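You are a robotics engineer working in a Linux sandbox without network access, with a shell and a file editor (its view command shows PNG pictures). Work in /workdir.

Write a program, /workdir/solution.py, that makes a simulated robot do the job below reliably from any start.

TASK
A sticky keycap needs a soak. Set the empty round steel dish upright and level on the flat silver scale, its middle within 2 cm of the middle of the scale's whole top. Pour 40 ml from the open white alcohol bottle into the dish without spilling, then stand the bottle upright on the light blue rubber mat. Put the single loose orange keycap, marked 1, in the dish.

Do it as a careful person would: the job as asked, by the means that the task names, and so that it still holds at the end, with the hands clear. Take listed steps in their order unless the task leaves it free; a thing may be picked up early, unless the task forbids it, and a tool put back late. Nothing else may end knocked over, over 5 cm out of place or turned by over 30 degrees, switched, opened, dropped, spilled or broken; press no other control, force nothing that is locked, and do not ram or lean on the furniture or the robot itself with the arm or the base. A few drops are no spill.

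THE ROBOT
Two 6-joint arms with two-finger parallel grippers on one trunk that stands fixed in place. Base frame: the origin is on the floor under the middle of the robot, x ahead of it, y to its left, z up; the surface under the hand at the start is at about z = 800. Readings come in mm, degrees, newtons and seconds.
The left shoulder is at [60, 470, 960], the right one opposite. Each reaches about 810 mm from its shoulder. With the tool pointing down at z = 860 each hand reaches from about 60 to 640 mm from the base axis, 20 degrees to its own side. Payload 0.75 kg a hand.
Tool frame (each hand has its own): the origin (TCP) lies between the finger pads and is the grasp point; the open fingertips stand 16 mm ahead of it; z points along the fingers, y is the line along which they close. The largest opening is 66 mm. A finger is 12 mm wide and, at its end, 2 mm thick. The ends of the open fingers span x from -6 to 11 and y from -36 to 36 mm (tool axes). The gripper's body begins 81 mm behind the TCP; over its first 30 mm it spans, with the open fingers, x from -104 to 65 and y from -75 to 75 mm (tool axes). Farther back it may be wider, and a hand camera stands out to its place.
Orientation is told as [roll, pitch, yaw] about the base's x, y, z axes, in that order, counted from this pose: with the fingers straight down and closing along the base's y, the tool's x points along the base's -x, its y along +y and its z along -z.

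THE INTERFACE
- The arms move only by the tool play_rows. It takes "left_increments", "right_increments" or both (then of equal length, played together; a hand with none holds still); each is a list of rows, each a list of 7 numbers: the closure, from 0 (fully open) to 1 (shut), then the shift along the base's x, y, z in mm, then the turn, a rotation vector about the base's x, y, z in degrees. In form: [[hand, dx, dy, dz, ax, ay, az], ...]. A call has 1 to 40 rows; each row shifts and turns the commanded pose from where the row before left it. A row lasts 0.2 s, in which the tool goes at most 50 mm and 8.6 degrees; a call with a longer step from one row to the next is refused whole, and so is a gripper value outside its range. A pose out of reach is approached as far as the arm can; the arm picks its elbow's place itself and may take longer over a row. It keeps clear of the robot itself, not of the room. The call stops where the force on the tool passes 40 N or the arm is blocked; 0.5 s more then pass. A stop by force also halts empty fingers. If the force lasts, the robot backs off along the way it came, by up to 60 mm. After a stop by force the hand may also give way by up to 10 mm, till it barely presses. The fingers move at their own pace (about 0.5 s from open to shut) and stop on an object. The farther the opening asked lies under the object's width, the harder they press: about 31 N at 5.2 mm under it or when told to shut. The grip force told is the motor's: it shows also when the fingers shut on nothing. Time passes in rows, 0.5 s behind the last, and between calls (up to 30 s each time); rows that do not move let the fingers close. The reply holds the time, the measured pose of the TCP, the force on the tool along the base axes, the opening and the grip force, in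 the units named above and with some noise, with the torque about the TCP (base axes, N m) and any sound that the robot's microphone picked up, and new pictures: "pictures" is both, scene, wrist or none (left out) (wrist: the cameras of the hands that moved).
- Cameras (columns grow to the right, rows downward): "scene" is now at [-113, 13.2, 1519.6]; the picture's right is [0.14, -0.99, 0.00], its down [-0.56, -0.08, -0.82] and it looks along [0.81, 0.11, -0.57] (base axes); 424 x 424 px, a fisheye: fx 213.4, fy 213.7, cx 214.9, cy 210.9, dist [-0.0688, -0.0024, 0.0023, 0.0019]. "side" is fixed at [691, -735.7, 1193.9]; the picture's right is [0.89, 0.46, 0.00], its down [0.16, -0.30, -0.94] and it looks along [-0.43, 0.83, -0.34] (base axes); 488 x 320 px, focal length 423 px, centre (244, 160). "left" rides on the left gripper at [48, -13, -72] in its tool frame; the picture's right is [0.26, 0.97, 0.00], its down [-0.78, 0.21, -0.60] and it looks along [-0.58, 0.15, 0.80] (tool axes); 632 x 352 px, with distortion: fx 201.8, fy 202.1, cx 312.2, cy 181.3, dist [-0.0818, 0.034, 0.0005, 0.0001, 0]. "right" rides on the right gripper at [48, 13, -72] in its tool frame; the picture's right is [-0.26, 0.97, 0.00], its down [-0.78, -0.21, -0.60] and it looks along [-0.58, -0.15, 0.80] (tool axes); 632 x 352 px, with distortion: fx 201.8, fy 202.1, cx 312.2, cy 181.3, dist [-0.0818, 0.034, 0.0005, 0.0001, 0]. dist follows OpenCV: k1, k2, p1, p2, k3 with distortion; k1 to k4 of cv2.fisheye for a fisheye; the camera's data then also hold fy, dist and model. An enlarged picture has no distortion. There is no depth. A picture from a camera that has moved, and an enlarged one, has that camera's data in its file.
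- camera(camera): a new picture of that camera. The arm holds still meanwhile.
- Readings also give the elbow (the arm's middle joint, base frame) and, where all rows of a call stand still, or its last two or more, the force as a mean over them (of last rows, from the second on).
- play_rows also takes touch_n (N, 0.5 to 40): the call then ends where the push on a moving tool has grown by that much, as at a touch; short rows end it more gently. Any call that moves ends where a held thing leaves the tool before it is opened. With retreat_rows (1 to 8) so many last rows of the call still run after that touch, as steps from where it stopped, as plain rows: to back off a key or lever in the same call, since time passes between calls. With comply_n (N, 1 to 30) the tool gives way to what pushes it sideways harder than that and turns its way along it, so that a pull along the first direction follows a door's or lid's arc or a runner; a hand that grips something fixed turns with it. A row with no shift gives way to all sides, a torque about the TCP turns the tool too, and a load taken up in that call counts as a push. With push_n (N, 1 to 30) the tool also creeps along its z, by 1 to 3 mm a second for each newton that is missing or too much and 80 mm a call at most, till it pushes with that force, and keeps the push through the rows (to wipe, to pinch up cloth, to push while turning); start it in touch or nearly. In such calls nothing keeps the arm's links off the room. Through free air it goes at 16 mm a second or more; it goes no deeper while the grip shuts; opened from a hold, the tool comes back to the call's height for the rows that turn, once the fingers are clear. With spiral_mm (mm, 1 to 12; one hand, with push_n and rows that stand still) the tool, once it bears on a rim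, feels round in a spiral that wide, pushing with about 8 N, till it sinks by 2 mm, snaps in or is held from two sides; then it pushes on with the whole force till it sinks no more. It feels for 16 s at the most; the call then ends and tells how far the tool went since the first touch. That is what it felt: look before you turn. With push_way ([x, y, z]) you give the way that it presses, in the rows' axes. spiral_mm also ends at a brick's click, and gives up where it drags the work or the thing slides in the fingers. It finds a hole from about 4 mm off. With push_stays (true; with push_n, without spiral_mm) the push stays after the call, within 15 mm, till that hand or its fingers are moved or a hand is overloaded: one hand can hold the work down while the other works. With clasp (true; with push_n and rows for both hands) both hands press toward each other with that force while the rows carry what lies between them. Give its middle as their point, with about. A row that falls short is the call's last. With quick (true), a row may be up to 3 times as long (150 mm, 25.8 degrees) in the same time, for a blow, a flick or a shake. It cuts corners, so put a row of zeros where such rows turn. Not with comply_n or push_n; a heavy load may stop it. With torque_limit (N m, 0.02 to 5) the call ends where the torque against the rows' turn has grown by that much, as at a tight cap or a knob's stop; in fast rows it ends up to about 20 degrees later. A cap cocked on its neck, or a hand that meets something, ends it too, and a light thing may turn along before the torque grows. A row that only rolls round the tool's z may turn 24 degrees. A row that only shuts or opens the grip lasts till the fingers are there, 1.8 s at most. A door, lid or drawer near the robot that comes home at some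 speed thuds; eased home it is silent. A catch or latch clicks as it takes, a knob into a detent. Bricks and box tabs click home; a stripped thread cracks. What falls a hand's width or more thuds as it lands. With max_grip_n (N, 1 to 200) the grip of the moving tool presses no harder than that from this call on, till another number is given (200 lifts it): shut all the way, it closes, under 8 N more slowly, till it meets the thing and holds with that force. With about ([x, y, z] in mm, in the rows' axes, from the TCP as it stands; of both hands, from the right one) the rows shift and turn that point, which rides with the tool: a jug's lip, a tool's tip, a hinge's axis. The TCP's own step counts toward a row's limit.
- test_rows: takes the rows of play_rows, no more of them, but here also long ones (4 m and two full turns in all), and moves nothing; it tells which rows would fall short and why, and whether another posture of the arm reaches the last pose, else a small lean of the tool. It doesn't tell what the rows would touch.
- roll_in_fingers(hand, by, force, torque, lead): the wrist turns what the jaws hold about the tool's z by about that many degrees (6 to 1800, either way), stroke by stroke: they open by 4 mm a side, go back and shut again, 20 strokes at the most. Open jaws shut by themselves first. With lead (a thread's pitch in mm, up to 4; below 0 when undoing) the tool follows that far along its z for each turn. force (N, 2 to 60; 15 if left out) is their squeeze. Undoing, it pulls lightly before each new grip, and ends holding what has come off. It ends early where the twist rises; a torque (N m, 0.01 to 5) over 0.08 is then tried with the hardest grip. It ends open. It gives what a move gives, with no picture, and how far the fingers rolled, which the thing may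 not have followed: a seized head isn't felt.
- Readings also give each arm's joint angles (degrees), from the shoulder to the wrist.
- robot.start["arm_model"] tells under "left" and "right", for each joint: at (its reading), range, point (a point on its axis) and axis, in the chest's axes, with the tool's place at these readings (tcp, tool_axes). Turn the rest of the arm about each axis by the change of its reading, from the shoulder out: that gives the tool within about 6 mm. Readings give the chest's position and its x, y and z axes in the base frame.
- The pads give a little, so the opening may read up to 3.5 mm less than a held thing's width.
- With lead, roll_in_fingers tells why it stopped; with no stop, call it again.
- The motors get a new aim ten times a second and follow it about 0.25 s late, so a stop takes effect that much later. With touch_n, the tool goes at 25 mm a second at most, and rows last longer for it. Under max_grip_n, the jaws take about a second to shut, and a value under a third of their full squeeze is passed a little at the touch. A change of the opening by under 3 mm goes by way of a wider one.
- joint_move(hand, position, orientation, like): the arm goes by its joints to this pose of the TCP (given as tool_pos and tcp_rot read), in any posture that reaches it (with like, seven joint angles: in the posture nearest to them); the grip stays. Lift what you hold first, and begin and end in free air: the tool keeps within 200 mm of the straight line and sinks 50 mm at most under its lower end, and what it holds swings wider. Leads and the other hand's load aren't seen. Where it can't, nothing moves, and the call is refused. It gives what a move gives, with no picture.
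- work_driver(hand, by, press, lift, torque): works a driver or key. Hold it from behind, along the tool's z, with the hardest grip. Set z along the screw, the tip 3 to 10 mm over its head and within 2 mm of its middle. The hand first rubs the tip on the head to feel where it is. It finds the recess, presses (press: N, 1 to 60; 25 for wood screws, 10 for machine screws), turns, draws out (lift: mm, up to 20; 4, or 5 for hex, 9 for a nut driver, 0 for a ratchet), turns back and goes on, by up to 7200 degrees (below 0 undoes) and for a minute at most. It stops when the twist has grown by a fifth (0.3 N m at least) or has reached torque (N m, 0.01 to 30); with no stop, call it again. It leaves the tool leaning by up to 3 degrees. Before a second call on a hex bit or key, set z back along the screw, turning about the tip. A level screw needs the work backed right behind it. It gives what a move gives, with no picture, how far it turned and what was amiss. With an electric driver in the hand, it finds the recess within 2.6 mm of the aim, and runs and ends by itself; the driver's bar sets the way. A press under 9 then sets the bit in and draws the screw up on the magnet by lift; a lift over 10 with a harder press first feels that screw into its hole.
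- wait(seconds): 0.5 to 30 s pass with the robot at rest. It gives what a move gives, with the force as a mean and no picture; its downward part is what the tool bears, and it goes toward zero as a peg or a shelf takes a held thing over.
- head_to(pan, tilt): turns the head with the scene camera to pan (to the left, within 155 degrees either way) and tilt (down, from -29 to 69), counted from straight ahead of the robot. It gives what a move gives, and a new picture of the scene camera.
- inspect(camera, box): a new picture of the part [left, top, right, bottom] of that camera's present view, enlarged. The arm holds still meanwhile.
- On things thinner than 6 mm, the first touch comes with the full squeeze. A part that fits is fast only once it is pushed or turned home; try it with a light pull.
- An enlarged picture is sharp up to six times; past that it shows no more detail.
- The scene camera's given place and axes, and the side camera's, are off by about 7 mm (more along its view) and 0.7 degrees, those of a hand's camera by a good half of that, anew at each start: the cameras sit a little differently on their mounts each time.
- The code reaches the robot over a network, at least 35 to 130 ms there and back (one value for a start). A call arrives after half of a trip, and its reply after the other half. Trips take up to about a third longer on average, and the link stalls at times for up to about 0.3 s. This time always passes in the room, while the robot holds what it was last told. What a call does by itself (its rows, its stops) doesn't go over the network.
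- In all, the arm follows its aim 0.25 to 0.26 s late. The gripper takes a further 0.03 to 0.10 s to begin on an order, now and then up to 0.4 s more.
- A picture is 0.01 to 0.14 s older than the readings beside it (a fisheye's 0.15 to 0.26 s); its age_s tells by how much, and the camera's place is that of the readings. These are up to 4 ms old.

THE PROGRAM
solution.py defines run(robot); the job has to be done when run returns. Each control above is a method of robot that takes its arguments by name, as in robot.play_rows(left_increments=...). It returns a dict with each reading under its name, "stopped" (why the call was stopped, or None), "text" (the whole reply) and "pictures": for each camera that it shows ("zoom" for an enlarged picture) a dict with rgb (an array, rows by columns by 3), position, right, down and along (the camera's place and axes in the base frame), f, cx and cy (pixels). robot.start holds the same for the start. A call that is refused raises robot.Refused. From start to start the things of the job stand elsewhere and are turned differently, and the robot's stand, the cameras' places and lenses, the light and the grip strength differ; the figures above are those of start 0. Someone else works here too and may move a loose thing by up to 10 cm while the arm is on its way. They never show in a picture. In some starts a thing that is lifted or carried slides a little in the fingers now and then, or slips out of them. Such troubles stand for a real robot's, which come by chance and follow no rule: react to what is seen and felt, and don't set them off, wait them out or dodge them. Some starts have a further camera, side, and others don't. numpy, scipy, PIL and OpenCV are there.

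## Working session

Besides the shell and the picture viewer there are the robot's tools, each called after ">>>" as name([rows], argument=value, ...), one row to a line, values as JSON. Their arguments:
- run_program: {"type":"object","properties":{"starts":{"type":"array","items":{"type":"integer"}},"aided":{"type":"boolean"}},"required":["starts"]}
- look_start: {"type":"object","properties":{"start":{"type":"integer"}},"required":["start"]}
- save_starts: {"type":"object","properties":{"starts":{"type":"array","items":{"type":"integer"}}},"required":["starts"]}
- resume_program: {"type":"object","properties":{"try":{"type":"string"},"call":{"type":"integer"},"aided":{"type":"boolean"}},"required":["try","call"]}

Start 0 reads:
time: 0.0
left_tool_pos: [328.0, 259.6, 1094.9]
left_tcp_rot: [0.3, 0.5, -0.1]
left_wrist_force: [0.0, 0.3, 0.1]
left_wrist_torque: [-0.03, -0.03, 0.0]
left_gripper_width: 66.0
left_gripper_force: 0.0
left_joint angles: [38.1, -2.9, 0.0, 86.8, 0.1, 96.7, 37.9]
left_elbow: [94.9, 443.0, 1263.0]
right_tool_pos: [341.8, -92.7, 1035.1]
right_tcp_rot: [-0.6, 0.5, 0.0]
right_wrist_force: [0.5, -1.0, 0.4]
right_wrist_torque: [0.0, 0.01, -0.05]
right_gripper_width: 66.0
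right_gripper_force: 0.0
right_joint angles: [53.3, 23.6, 0.0, 61.9, 0.0, 95.3, 53.2]
right_elbow: [163.8, -329.9, 1211.0]
chest position: [-0.1, -0.3, 960.2]
chest axes: [[1.0, 0.0, 0.0], [0.0, 1.0, 0.0], [0.0, 0.0, 1.0]]
head pan, tilt: [8.0, 34.7]
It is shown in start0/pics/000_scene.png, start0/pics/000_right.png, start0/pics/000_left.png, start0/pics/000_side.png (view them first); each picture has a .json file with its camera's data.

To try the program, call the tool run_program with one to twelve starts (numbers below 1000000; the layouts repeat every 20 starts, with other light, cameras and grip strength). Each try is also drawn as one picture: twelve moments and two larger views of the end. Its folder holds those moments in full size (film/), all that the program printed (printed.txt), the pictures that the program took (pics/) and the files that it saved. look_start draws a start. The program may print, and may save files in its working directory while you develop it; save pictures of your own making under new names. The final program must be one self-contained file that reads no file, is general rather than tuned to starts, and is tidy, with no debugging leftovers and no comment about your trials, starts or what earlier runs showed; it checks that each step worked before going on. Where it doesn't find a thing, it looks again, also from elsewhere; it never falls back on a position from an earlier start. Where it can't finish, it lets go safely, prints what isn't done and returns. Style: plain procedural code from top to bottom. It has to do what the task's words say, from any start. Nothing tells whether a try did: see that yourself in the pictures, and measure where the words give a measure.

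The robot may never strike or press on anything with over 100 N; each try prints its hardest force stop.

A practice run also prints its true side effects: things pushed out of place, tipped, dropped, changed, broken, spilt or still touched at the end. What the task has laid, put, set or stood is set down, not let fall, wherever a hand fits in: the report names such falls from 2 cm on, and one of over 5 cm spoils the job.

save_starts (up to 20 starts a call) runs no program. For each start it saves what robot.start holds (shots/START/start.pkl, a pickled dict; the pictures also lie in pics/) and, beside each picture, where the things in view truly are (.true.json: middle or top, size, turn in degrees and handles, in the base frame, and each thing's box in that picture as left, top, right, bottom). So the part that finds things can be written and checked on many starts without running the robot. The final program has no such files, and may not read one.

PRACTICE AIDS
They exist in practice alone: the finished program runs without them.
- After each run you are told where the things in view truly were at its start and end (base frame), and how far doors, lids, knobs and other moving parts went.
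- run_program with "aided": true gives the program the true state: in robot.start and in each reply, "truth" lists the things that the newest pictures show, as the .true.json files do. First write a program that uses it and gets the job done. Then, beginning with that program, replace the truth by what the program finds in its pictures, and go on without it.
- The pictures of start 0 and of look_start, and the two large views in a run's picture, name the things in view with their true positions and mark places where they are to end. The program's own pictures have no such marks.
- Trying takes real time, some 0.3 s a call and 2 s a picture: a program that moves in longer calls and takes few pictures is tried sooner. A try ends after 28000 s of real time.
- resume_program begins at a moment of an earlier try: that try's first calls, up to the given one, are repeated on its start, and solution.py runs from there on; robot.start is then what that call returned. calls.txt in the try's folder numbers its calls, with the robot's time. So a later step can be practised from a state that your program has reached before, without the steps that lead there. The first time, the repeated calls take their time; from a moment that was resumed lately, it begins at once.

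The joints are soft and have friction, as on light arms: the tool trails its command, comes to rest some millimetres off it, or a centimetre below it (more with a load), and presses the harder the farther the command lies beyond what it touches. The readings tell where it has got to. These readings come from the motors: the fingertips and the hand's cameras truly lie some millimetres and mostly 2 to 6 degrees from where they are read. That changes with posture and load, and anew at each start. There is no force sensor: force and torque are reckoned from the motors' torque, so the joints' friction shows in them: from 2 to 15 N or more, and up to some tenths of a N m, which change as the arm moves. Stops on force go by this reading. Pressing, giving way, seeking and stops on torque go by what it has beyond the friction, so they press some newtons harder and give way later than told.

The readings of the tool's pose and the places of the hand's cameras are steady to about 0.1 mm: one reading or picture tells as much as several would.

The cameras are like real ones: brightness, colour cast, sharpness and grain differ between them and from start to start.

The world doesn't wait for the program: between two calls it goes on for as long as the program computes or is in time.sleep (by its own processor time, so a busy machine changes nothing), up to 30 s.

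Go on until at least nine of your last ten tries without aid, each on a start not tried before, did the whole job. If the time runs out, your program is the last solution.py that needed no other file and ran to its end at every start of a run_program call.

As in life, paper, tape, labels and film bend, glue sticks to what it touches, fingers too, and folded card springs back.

```bash
cd /workdir; ls -laR . | head -50; cat start0/pics/*.json; nproc; free -g; python3 -c "import numpy, scipy, cv2, PIL; print(numpy.__version__, scipy.__version__, cv2.__version__, PIL.__version__)"; pip list 2>/dev/null
```

```text
.:
total 16
drwxr-xr-x  4 agent agent 4096 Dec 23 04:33 .
drwxr-xr-x 22 root  root  4096 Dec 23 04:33 ..
drwxr-xr-x  2 agent agent 4096 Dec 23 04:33 pics
drwxr-xr-x  3 agent agent 4096 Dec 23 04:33 start0

./pics:
total 8
drwxr-xr-x 2 agent agent 4096 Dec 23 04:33 .
drwxr-xr-x 4 agent agent 4096 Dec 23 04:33 ..

./start0:
total 12
drwxr-xr-x 3 agent agent 4096 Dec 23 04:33 .
drwxr-xr-x 4 agent agent 4096 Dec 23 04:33 ..
drwxr-xr-x 2 agent agent 4096 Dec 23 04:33 pics

./start0/pics:
total 1136
drwxr-xr-x 2 agent agent   4096 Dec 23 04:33 .
drwxr-xr-x 3 agent agent   4096 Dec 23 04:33 ..
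-rw-r--r-- 1 agent agent    272 Jan  1  1970 000_left.json
-rw-r--r-- 1 agent agent 287148 Jan  1  1970 000_left.png
-rw-r--r-- 1 agent agent    275 Jan  1  1970 000_right.json
-rw-r--r-- 1 agent agent 309096 Jan  1  1970 000_right.png
-rw-r--r-- 1 agent agent    271 Jan  1  1970 000_scene.json
-rw-r--r-- 1 agent agent 275628 Jan  1  1970 000_scene.png
-rw-r--r-- 1 agent agent    195 Jan  1  1970 000_side.json
-rw-r--r-- 1 agent agent 255324 Jan  1  1970 000_side.png
{"position": [280.6, 245.2, 1168.5], "right": [-0.2534, 0.9673, 0.0062], "down": [0.7799, 0.2005, 0.5928], "along": [0.5723, 0.155, -0.8053], "f": 201.8, "cx": 312.2, "cy": 181.3, "fy": 202.1, "dist": [-0.0818, 0.034, 0.0005, 0.0001, 0], "model": "radial", "age_s": 0.028}{"position": [294.5, -78.8, 1108.5], "right": [0.2563, 0.9665, -0.0114], "down": [0.7792, -0.1996, 0.5942], "along": [0.5721, -0.1611, -0.8042], "f": 201.8, "cx": 312.2, "cy": 181.3, "fy": 202.1, "dist": [-0.0818, 0.034, 0.0005, 0.0001, 0], "model": "radial", "age_s": 0.048}{"position": [-113.0, 13.2, 1519.6], "right": [0.1386, -0.9903, 0.0], "down": [-0.564, -0.0789, -0.822], "along": [0.8141, 0.1139, -0.5695], "f": 213.4, "cx": 214.9, "cy": 210.9, "fy": 213.7, "dist": [-0.0688, -0.0024, 0.0023, 0.0019], "model": "fisheye", "age_s": 0.175}{"position": [691.0, -735.7, 1193.9], "right": [0.8883, 0.4593, 0.0], "down": [0.1571, -0.3038, -0.9397], "along": [-0.4316, 0.8347, -0.342], "f": 423.2, "cx": 244.0, "cy": 160.0, "age_s": 0.028}2
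               total        used        free      shared  buff/cache   available
Mem:               3           0           3           0           0           3
Swap:              0           0           0
2.3.5 1.16.1 4.12.0 12.3.0
```

View /workdir/start0/pics/000_scene.png

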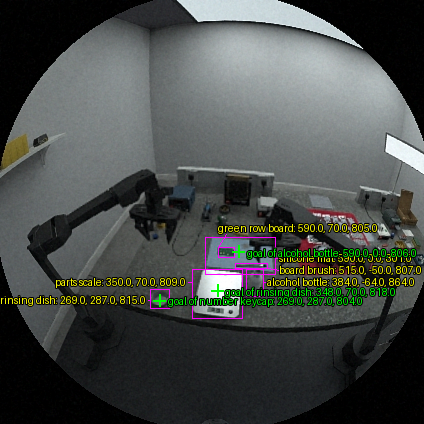

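View /workdir/start0/pics/000_right.png

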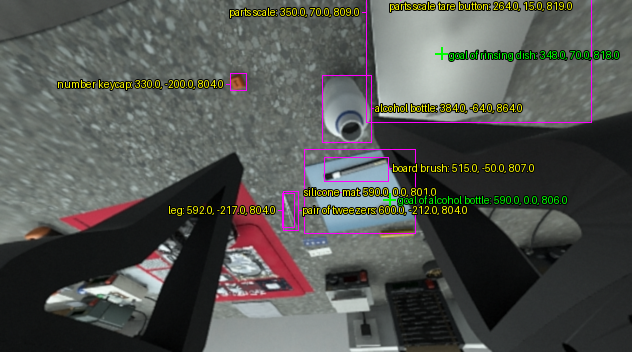

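View /workdir/start0/pics/000_left.png

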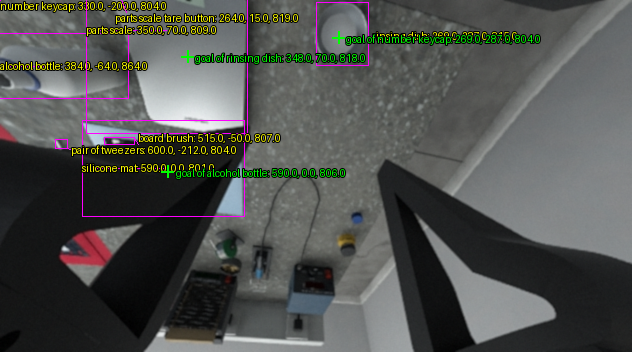

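View /workdir/start0/pics/000_side.png

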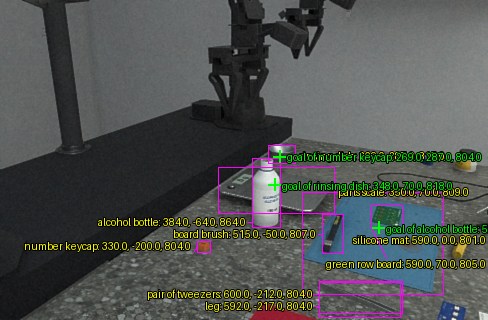

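>>> save_starts(starts=[0,1,2,3,4,5,6,7,8,9,10,11,12,13,14,15,16,17,18,19])

```text
shots/0: start.pkl, pics/000_scene.true.json, pics/000_right.true.json, pics/000_left.true.json, pics/000_side.true.json
shots/1: start.pkl, pics/000_scene.true.json, pics/000_right.true.json, pics/000_left.true.json, pics/000_side.true.json
shots/2: start.pkl, pics/000_scene.true.json, pics/000_right.true.json, pics/000_left.true.json, pics/000_side.true.json
shots/3: start.pkl, pics/000_scene.true.json, pics/000_right.true.json, pics/000_left.true.json, pics/000_side.true.json
shots/4: start.pkl, pics/000_scene.true.json, pics/000_right.true.json, pics/000_left.true.json, pics/000_side.true.json
shots/5: start.pkl, pics/000_scene.true.json, pics/000_right.true.json, pics/000_left.true.json, pics/000_side.true.json
shots/6: start.pkl, pics/000_scene.true.json, pics/000_right.true.json, pics/000_left.true.json, pics/000_side.true.json
shots/7: start.pkl, pics/000_scene.true.json, pics/000_right.true.json, pics/000_left.true.json, pics/000_side.true.json
shots/8: start.pkl, pics/000_scene.true.json, pics/000_right.true.json, pics/000_left.true.json, pics/000_side.true.json
shots/9: start.pkl, pics/000_scene.true.json, pics/000_right.true.json, pics/000_left.true.json, pics/000_side.true.json
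shots/10: start.pkl, pics/000_scene.true.json, pics/000_right.true.json, pics/000_left.true.json, pics/000_side.true.json
shots/11: start.pkl, pics/000_scene.true.json, pics/000_right.true.json, pics/000_left.true.json, pics/000_side.true.json
shots/12: start.pkl, pics/000_scene.true.json, pics/000_right.true.json, pics/000_left.true.json, pics/000_side.true.json
shots/13: start.pkl, pics/000_scene.true.json, pics/000_right.true.json, pics/000_left.true.json, pics/000_side.true.json
shots/14: start.pkl, pics/000_scene.true.json, pics/000_right.true.json, pics/000_left.true.json, pics/000_side.true.json
shots/15: start.pkl, pics/000_scene.true.json, pics/000_right.true.json, pics/000_left.true.json, pics/000_side.true.json
shots/16: start.pkl, pics/000_scene.true.json, pics/000_right.true.json, pics/000_left.true.json, pics/000_side.true.json
shots/17: start.pkl, pics/000_scene.true.json, pics/000_right.true.json, pics/000_left.true.json, pics/000_side.true.json
shots/18: start.pkl, pics/000_scene.true.json, pics/000_right.true.json, pics/000_left.true.json, pics/000_side.true.json
shots/19: start.pkl, pics/000_scene.true.json, pics/000_right.true.json, pics/000_left.true.json, pics/000_side.true.json
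```

```bash
cd /workdir; ls -R shots/0; cat shots/0/pics/*.true.json; python3 - <<'E'
import pickle,pprint
s=pickle.load(open('shots/0/start.pkl','rb'))
for k,v in s.items():
    if k=='pictures':
        for c,p in v.items(): print(c,{a:(b if a!='rgb' else b.shape) for a,b in p.items()})
    else: print(k); pprint.pprint(v,width=200)
E
```

```text
shots/0:
pics
start.pkl

shots/0/pics:
000_left.json
000_left.png
000_left.true.json
000_right.json
000_right.png
000_right.true.json
000_scene.json
000_scene.png
000_scene.true.json
000_side.json
000_side.png
000_side.true.json
{"time_s": 0.0, "things": [{"name": "rinsing dish", "centre": [269.0, 287.0, 815.0], "size": [72.0, 70.0, 31.0], "yaw": -34.0, "tilt": 0, "foot_top_z": [800.0, 831.0], "box": [316, 2, 368, 65]}, {"name": "parts scale pan", "top": [368.0, 70.0, 818.0], "size": [146.0, 140.0], "yaw": -90.0}, {"name": "alcohol bottle", "centre": [384.0, -64.0, 864.0], "size": [50.0, 50.0, 128.0], "yaw": 58.0, "tilt": 0, "foot_top_z": [800.0, 928.0], "box": [-38, 33, 128, 98]}, {"name": "silicone mat", "centre": [590.0, 0.0, 801.0], "size": [300.0, 200.0, 3.0], "yaw": -89.0, "tilt": 0, "foot_top_z": [800.0, 803.0], "box": [82, 120, 244, 216]}, {"name": "number keycap", "centre": [330.0, -200.0, 804.0], "size": [18.0, 18.0, 9.0], "yaw": -90.0, "tilt": 0, "foot_top_z": [800.0, 809.0], "box": [-145, -72, -59, -20]}, {"name": "dish", "top": [269.0, 287.0, 804.0], "size": [40.0, 40.0], "yaw": -34.0}, {"name": "parts scale tare button", "centre": [264.0, 15.0, 819.0], "handles": [[264.0, 15.0, 821.0]], "moves": "slides", "axis": [0.0, 0.0, -1.0], "now": -0.0, "shut_open": [0.0, 2.0], "box": [115, -43, 138, -16]}, {"name": "parts scale", "centre": [350.0, 70.0, 809.0], "size": [170.0, 220.0, 18.0], "yaw": -90.0, "tilt": 0, "foot_top_z":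 [800.0, 818.0], "box": [86, -74, 247, 133]}, {"name": "board brush", "centre": [515.0, -50.0, 807.0], "size": [140.0, 13.0, 8.0], "yaw": -84.0, "tilt": 0, "foot_top_z": [803.0, 811.0], "box": [104, 137, 134, 144]}, {"name": "pair of tweezers", "centre": [600.0, -212.0, 804.0], "size": [120.0, 5.0, 8.0], "yaw": -6.0, "tilt": 0, "foot_top_z": [800.0, 808.0], "box": [55, 139, 67, 148]}, {"name": "leg", "centre": [592.0, -217.0, 804.0], "moves": "turns", "axis": [0.0, 0.0, 1.0], "pivot": [540.0, -209.0, 804.0], "now": -0.0, "shut_open": [0.0, 4.0]}, {"name": "green row board", "centre": [590.0, 70.0, 805.0], "size": [80.0, 50.0, 4.0], "yaw": -87.0, "tilt": 0, "foot_top_z": [803.0, 807.0]}]}{"time_s": 0.0, "things": [{"name": "rinsing dish", "centre": [269.0, 287.0, 815.0], "size": [72.0, 70.0, 31.0], "yaw": -34.0, "tilt": 0, "foot_top_z": [800.0, 831.0]}, {"name": "parts scale pan", "top": [368.0, 70.0, 818.0], "size": [146.0, 140.0], "yaw": -90.0}, {"name": "alcohol bottle", "centre": [384.0, -64.0, 864.0], "size": [50.0, 50.0, 128.0], "yaw": 58.0, "tilt": 0, "foot_top_z": [800.0, 928.0], "box": [322, 75, 371, 142]}, {"name": "silicone mat", "centre": [590.0, 0.0, 801.0], "size": [300.0, 200.0, 3.0], "yaw": -89.0, "tilt": 0, "foot_top_z": [800.0, 803.0], "box": [304, 149, 415, 233]}, {"name": "number keycap", "centre": [330.0, -200.0, 804.0], "size": [18.0, 18.0, 9.0], "yaw": -90.0, "tilt": 0, "foot_top_z": [800.0, 809.0], "box": [230, 73, 246, 90]}, {"name": "dish", "top": [269.0, 287.0, 804.0], "size": [40.0, 40.0], "yaw": -34.0}, {"name": "parts scale tare button", "centre": [264.0, 15.0, 819.0], "handles": [[264.0, 15.0, 821.0]], "moves": "slides", "axis": [0.0, 0.0, -1.0], "now": -0.0, "shut_open": [0.0, 2.0], "box": [389, -64, 411, -34]}, {"name": "parts scale", "centre":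 [350.0, 70.0, 809.0], "size": [170.0, 220.0, 18.0], "yaw": -90.0, "tilt": 0, "foot_top_z": [800.0, 818.0], "box": [366, -95, 591, 122]}, {"name": "board brush", "centre": [515.0, -50.0, 807.0], "size": [140.0, 13.0, 8.0], "yaw": -84.0, "tilt": 0, "foot_top_z": [803.0, 811.0], "box": [324, 157, 388, 181]}, {"name": "pair of tweezers", "centre": [600.0, -212.0, 804.0], "size": [120.0, 5.0, 8.0], "yaw": -6.0, "tilt": 0, "foot_top_z": [800.0, 808.0], "box": [283, 191, 298, 230]}, {"name": "leg", "centre": [592.0, -217.0, 804.0], "moves": "turns", "axis": [0.0, 0.0, 1.0], "pivot": [540.0, -209.0, 804.0], "now": -0.0, "shut_open": [0.0, 4.0], "box": [282, 193, 294, 227]}, {"name": "green row board", "centre": [590.0, 70.0, 805.0], "size": [80.0, 50.0, 4.0], "yaw": -87.0, "tilt": 0, "foot_top_z": [803.0, 807.0]}]}{"time_s": 0.0, "things": [{"name": "rinsing dish", "centre": [269.0, 287.0, 815.0], "size": [72.0, 70.0, 31.0], "yaw": -34.0, "tilt": 0, "foot_top_z": [800.0, 831.0], "box": [150, 289, 169, 308]}, {"name": "parts scale pan", "top": [368.0, 70.0, 818.0], "size": [146.0, 140.0], "yaw": -90.0}, {"name": "alcohol bottle", "centre": [384.0, -64.0, 864.0], "size": [50.0, 50.0, 128.0], "yaw": 58.0, "tilt": 0, "foot_top_z": [800.0, 928.0], "box": [246, 269, 263, 296]}, {"name": "silicone mat", "centre": [590.0, 0.0, 801.0], "size": [300.0, 200.0, 3.0], "yaw": -89.0, "tilt": 0, "foot_top_z": [800.0, 803.0], "box": [205, 237, 275, 274]}, {"name": "number keycap", "centre": [330.0, -200.0, 804.0], "size": [18.0, 18.0, 9.0], "yaw": -90.0, "tilt": 0, "foot_top_z": [800.0, 809.0]}, {"name": "dish", "top": [269.0, 287.0, 804.0], "size": [40.0, 40.0], "yaw": -34.0}, {"name": "parts scale tare button", "centre": [264.0, 15.0, 819.0], "handles": [[264.0, 15.0, 821.0]], "moves": "slides",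 "axis": [0.0, 0.0, -1.0], "now": -0.0, "shut_open": [0.0, 2.0]}, {"name": "parts scale", "centre": [350.0, 70.0, 809.0], "size": [170.0, 220.0, 18.0], "yaw": -90.0, "tilt": 0, "foot_top_z": [800.0, 818.0], "box": [192, 269, 242, 318]}, {"name": "board brush", "centre": [515.0, -50.0, 807.0], "size": [140.0, 13.0, 8.0], "yaw": -84.0, "tilt": 0, "foot_top_z": [803.0, 811.0], "box": [235, 263, 267, 268]}, {"name": "pair of tweezers", "centre": [600.0, -212.0, 804.0], "size": [120.0, 5.0, 8.0], "yaw": -6.0, "tilt": 0, "foot_top_z": [800.0, 808.0]}, {"name": "leg", "centre": [592.0, -217.0, 804.0], "moves": "turns", "axis": [0.0, 0.0, 1.0], "pivot": [540.0, -209.0, 804.0], "now": -0.0, "shut_open": [0.0, 4.0]}, {"name": "green row board", "centre": [590.0, 70.0, 805.0], "size": [80.0, 50.0, 4.0], "yaw": -87.0, "tilt": 0, "foot_top_z": [803.0, 807.0], "box": [218, 247, 234, 257]}]}{"time_s": 0.0, "things": [{"name": "rinsing dish", "centre": [269.0, 287.0, 815.0], "size": [72.0, 70.0, 31.0], "yaw": -34.0, "tilt": 0, "foot_top_z": [800.0, 831.0], "box": [268, 145, 295, 163]}, {"name": "parts scale pan", "top": [368.0, 70.0, 818.0], "size": [146.0, 140.0], "yaw": -90.0}, {"name": "alcohol bottle", "centre": [384.0, -64.0, 864.0], "size": [50.0, 50.0, 128.0], "yaw": 58.0, "tilt": 0, "foot_top_z": [800.0, 928.0], "box": [252, 158, 280, 227]}, {"name": "silicone mat", "centre": [590.0, 0.0, 801.0], "size": [300.0, 200.0, 3.0], "yaw": -89.0, "tilt": 0, "foot_top_z": [800.0, 803.0], "box": [302, 192, 443, 294]}, {"name": "number keycap", "centre": [330.0, -200.0, 804.0], "size": [18.0, 18.0, 9.0], "yaw": -90.0, "tilt": 0, "foot_top_z": [800.0, 809.0], "box": [197, 241, 210, 252]}, {"name": "dish", "top": [269.0, 287.0, 804.0], "size": [40.0, 40.0], "yaw": -34.0}, {"name": "parts scale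 tare button", "centre": [264.0, 15.0, 819.0], "handles": [[264.0, 15.0, 821.0]], "moves": "slides", "axis": [0.0, 0.0, -1.0], "now": -0.0, "shut_open": [0.0, 2.0]}, {"name": "parts scale", "centre": [350.0, 70.0, 809.0], "size": [170.0, 220.0, 18.0], "yaw": -90.0, "tilt": 0, "foot_top_z": [800.0, 818.0], "box": [218, 167, 334, 213]}, {"name": "board brush", "centre": [515.0, -50.0, 807.0], "size": [140.0, 13.0, 8.0], "yaw": -84.0, "tilt": 0, "foot_top_z": [803.0, 811.0], "box": [322, 214, 343, 253]}, {"name": "pair of tweezers", "centre": [600.0, -212.0, 804.0], "size": [120.0, 5.0, 8.0], "yaw": -6.0, "tilt": 0, "foot_top_z": [800.0, 808.0], "box": [319, 281, 402, 313]}, {"name": "leg", "centre": [592.0, -217.0, 804.0], "moves": "turns", "axis": [0.0, 0.0, 1.0], "pivot": [540.0, -209.0, 804.0], "now": -0.0, "shut_open": [0.0, 4.0], "box": [319, 282, 400, 317]}, {"name": "green row board", "centre": [590.0, 70.0, 805.0], "size": [80.0, 50.0, 4.0], "yaw": -87.0, "tilt": 0, "foot_top_z": [803.0, 807.0], "box": [371, 205, 402, 227]}]}stopped
None
text
('time: 0.0\n'
 'left_tool_pos: [328.0, 259.6, 1094.9]\n'
 'left_tcp_rot: [0.3, 0.5, -0.1]\n'
 'left_wrist_force: [0.0, 0.3, 0.1]\n'
 'left_wrist_torque: [-0.03, -0.03, 0.0]\n'
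 'left_gripper_width: 66.0\n'
 'left_gripper_force: 0.0\n'
 'left_joint angles: [38.1, -2.9, 0.0, 86.8, 0.1, 96.7, 37.9]\n'
 'left_elbow: [94.9, 443.0, 1263.0]\n'
 'right_tool_pos: [341.8, -92.7, 1035.1]\n'
 'right_tcp_rot: [-0.6, 0.5, 0.0]\n'
 'right_wrist_force: [0.5, -1.0, 0.4]\n'
 'right_wrist_torque: [0.0, 0.01, -0.05]\n'
 'right_gripper_width: 66.0\n'
 'right_gripper_force: 0.0\n'
 'right_joint angles: [53.3, 23.6, 0.0, 61.9, 0.0, 95.3, 53.2]\n'
 'right_elbow: [163.8, -329.9, 1211.0]\n'
 'chest position: [-0.1, -0.3, 960.2]\n'
 'chest axes: [[1.0, 0.0, 0.0], [0.0, 1.0, 0.0], [0.0, 0.0, 1.0]]\n'
 'head pan, tilt: [8.0, 34.7]')
time
0.0
left_tool_pos
[328.0, 259.6, 1094.9]
left_tcp_rot
[0.3, 0.5, -0.1]
left_wrist_force
[0.0, 0.3, 0.1]
left_wrist_torque
[-0.03, -0.03, 0.0]
left_gripper_width
66.0
left_gripper_force
0.0
left_joint angles
[38.1, -2.9, 0.0, 86.8, 0.1, 96.7, 37.9]
left_elbow
[94.9, 443.0, 1263.0]
right_tool_pos
[341.8, -92.7, 1035.1]
right_tcp_rot
[-0.6, 0.5, 0.0]
right_wrist_force
[0.5, -1.0, 0.4]
right_wrist_torque
[0.0, 0.01, -0.05]
right_gripper_width
66.0
right_gripper_force
0.0
right_joint angles
[53.3, 23.6, 0.0, 61.9, 0.0, 95.3, 53.2]
right_elbow
[163.8, -329.9, 1211.0]
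chest position
[-0.1, -0.3, 960.2]
chest axes
[[1.0, 0.0, 0.0], [0.0, 1.0, 0.0], [0.0, 0.0, 1.0]]
head pan, tilt
[8.0, 34.7]
scene {'position': array([-113. ,   13.2, 1519.6]), 'right': array([ 0.1386, -0.9903,  0.    ]), 'down': array([-0.564 , -0.0789, -0.822 ]), 'along': array([ 0.8141,  0.1139, -0.5695]), 'f': 213.4, 'cx': 214.9, 'cy': 210.9, 'fy': 213.7, 'dist': array([-0.0688, -0.0024,  0.0023,  0.0019]), 'model': 'fisheye', 'age_s': 0.175, 'rgb': (424, 424, 3)}
right {'position': array([ 294.5,  -78.8, 1108.5]), 'right': array([ 0.2563,  0.9665, -0.0114]), 'down': array([ 0.7792, -0.1996,  0.5942]), 'along': array([ 0.5721, -0.1611, -0.8042]), 'f': 201.8, 'cx': 312.2, 'cy': 181.3, 'fy': 202.1, 'dist': array([-0.0818,  0.034 ,  0.0005,  0.0001,  0.    ]), 'model': 'radial', 'age_s': 0.048, 'rgb': (352, 632, 3)}
left {'position': array([ 280.6,  245.2, 1168.5]), 'right': array([-0.2534,  0.9673,  0.0062]), 'down': array([0.7799, 0.2005, 0.5928]), 'along': array([ 0.5723,  0.155 , -0.8053]), 'f': 201.8, 'cx': 312.2, 'cy': 181.3, 'fy': 202.1, 'dist': array([-0.0818,  0.034 ,  0.0005,  0.0001,  0.    ]), 'model': 'radial', 'age_s': 0.028, 'rgb': (352, 632, 3)}
side {'position': array([ 691. , -735.7, 1193.9]), 'right': array([0.8883, 0.4593, 0.    ]), 'down': array([ 0.1571, -0.3038, -0.9397]), 'along': array([-0.4316,  0.8347, -0.342 ]), 'f': 423.2, 'cx': 244.0, 'cy': 160.0, 'age_s': 0.028, 'rgb': (320, 488, 3)}
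arm_model
{'left': {'at': [38.08, -2.88, 0.0, 86.77, 0.1, 96.69, 37.92],
          'axis': [[0.0, 0.0, -1.0], [0.6168, 0.7871, 0.0], [0.0, 0.0, 0.0], [0.6168, 0.7871, 0.0], [-0.7826, 0.6133, -0.1065], [0.617, 0.787, -0.0017], [0.009, -0.0048, 0.9999]],
          'point': [[60.0, 470.0, -48.0], [60.0, 470.0, 0.0], [60.0, 470.0, 0.0], [95.0, 442.6, 302.6], [251.5, 319.9, 323.9], [329.7, 258.6, 334.6], [328.8, 259.1, 229.8]],
          'range': [[-175.0, 175.0], [-104.0, 70.0], [0.0, 0.0], [2.0, 178.0], [-175.0, 175.0], [-105.0, 126.0], [-175.0, 175.0]],
          'slides': [False, False, False, False, False, False, False],
          'tcp': [328.0, 259.6, 134.8],
          'tool_axes': [[-1.0, 0.0023, 0.0082], [0.0023, 1.0, 0.0048], [-0.0082, 0.0048, -1.0]]},
 'right': {'at': [53.25, 23.58, 0.0, 61.86, 0.04, 95.33, 53.19],
           'axis': [[0.0, 0.0, 1.0], [-0.8013, 0.5983, 0.0], [0.0, 0.0, 0.0], [-0.8013, 0.5983, 0.0], [0.5964, 0.7987, 0.0795], [-0.8013, 0.5982, 0.0007], [-0.0087, -0.0104, -0.9999]],
           'point': [[60.0, -470.0, -48.1], [60.0, -470.0, 0.0], [60.0, -470.0, 0.0], [164.5, -330.1, 251.1], [283.7, -170.4, 267.0], [343.4, -90.5, 275.0], [342.5, -91.6, 170.2]],
           'range': [[-175.0, 175.0], [-104.0, 70.0], [0.0, 0.0], [2.0, 178.0], [-175.0, 175.0], [-105.0, 126.0], [-175.0, 175.0]],
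           'slides': [False, False, False, False, False, False, False],
           'tcp': [341.7, -92.6, 75.3],
           'tool_axes': [[-1.0, -0.0003, 0.0079], [-0.0004, 0.9999, -0.0104], [-0.0079, -0.0104, -0.9999]]}}
```

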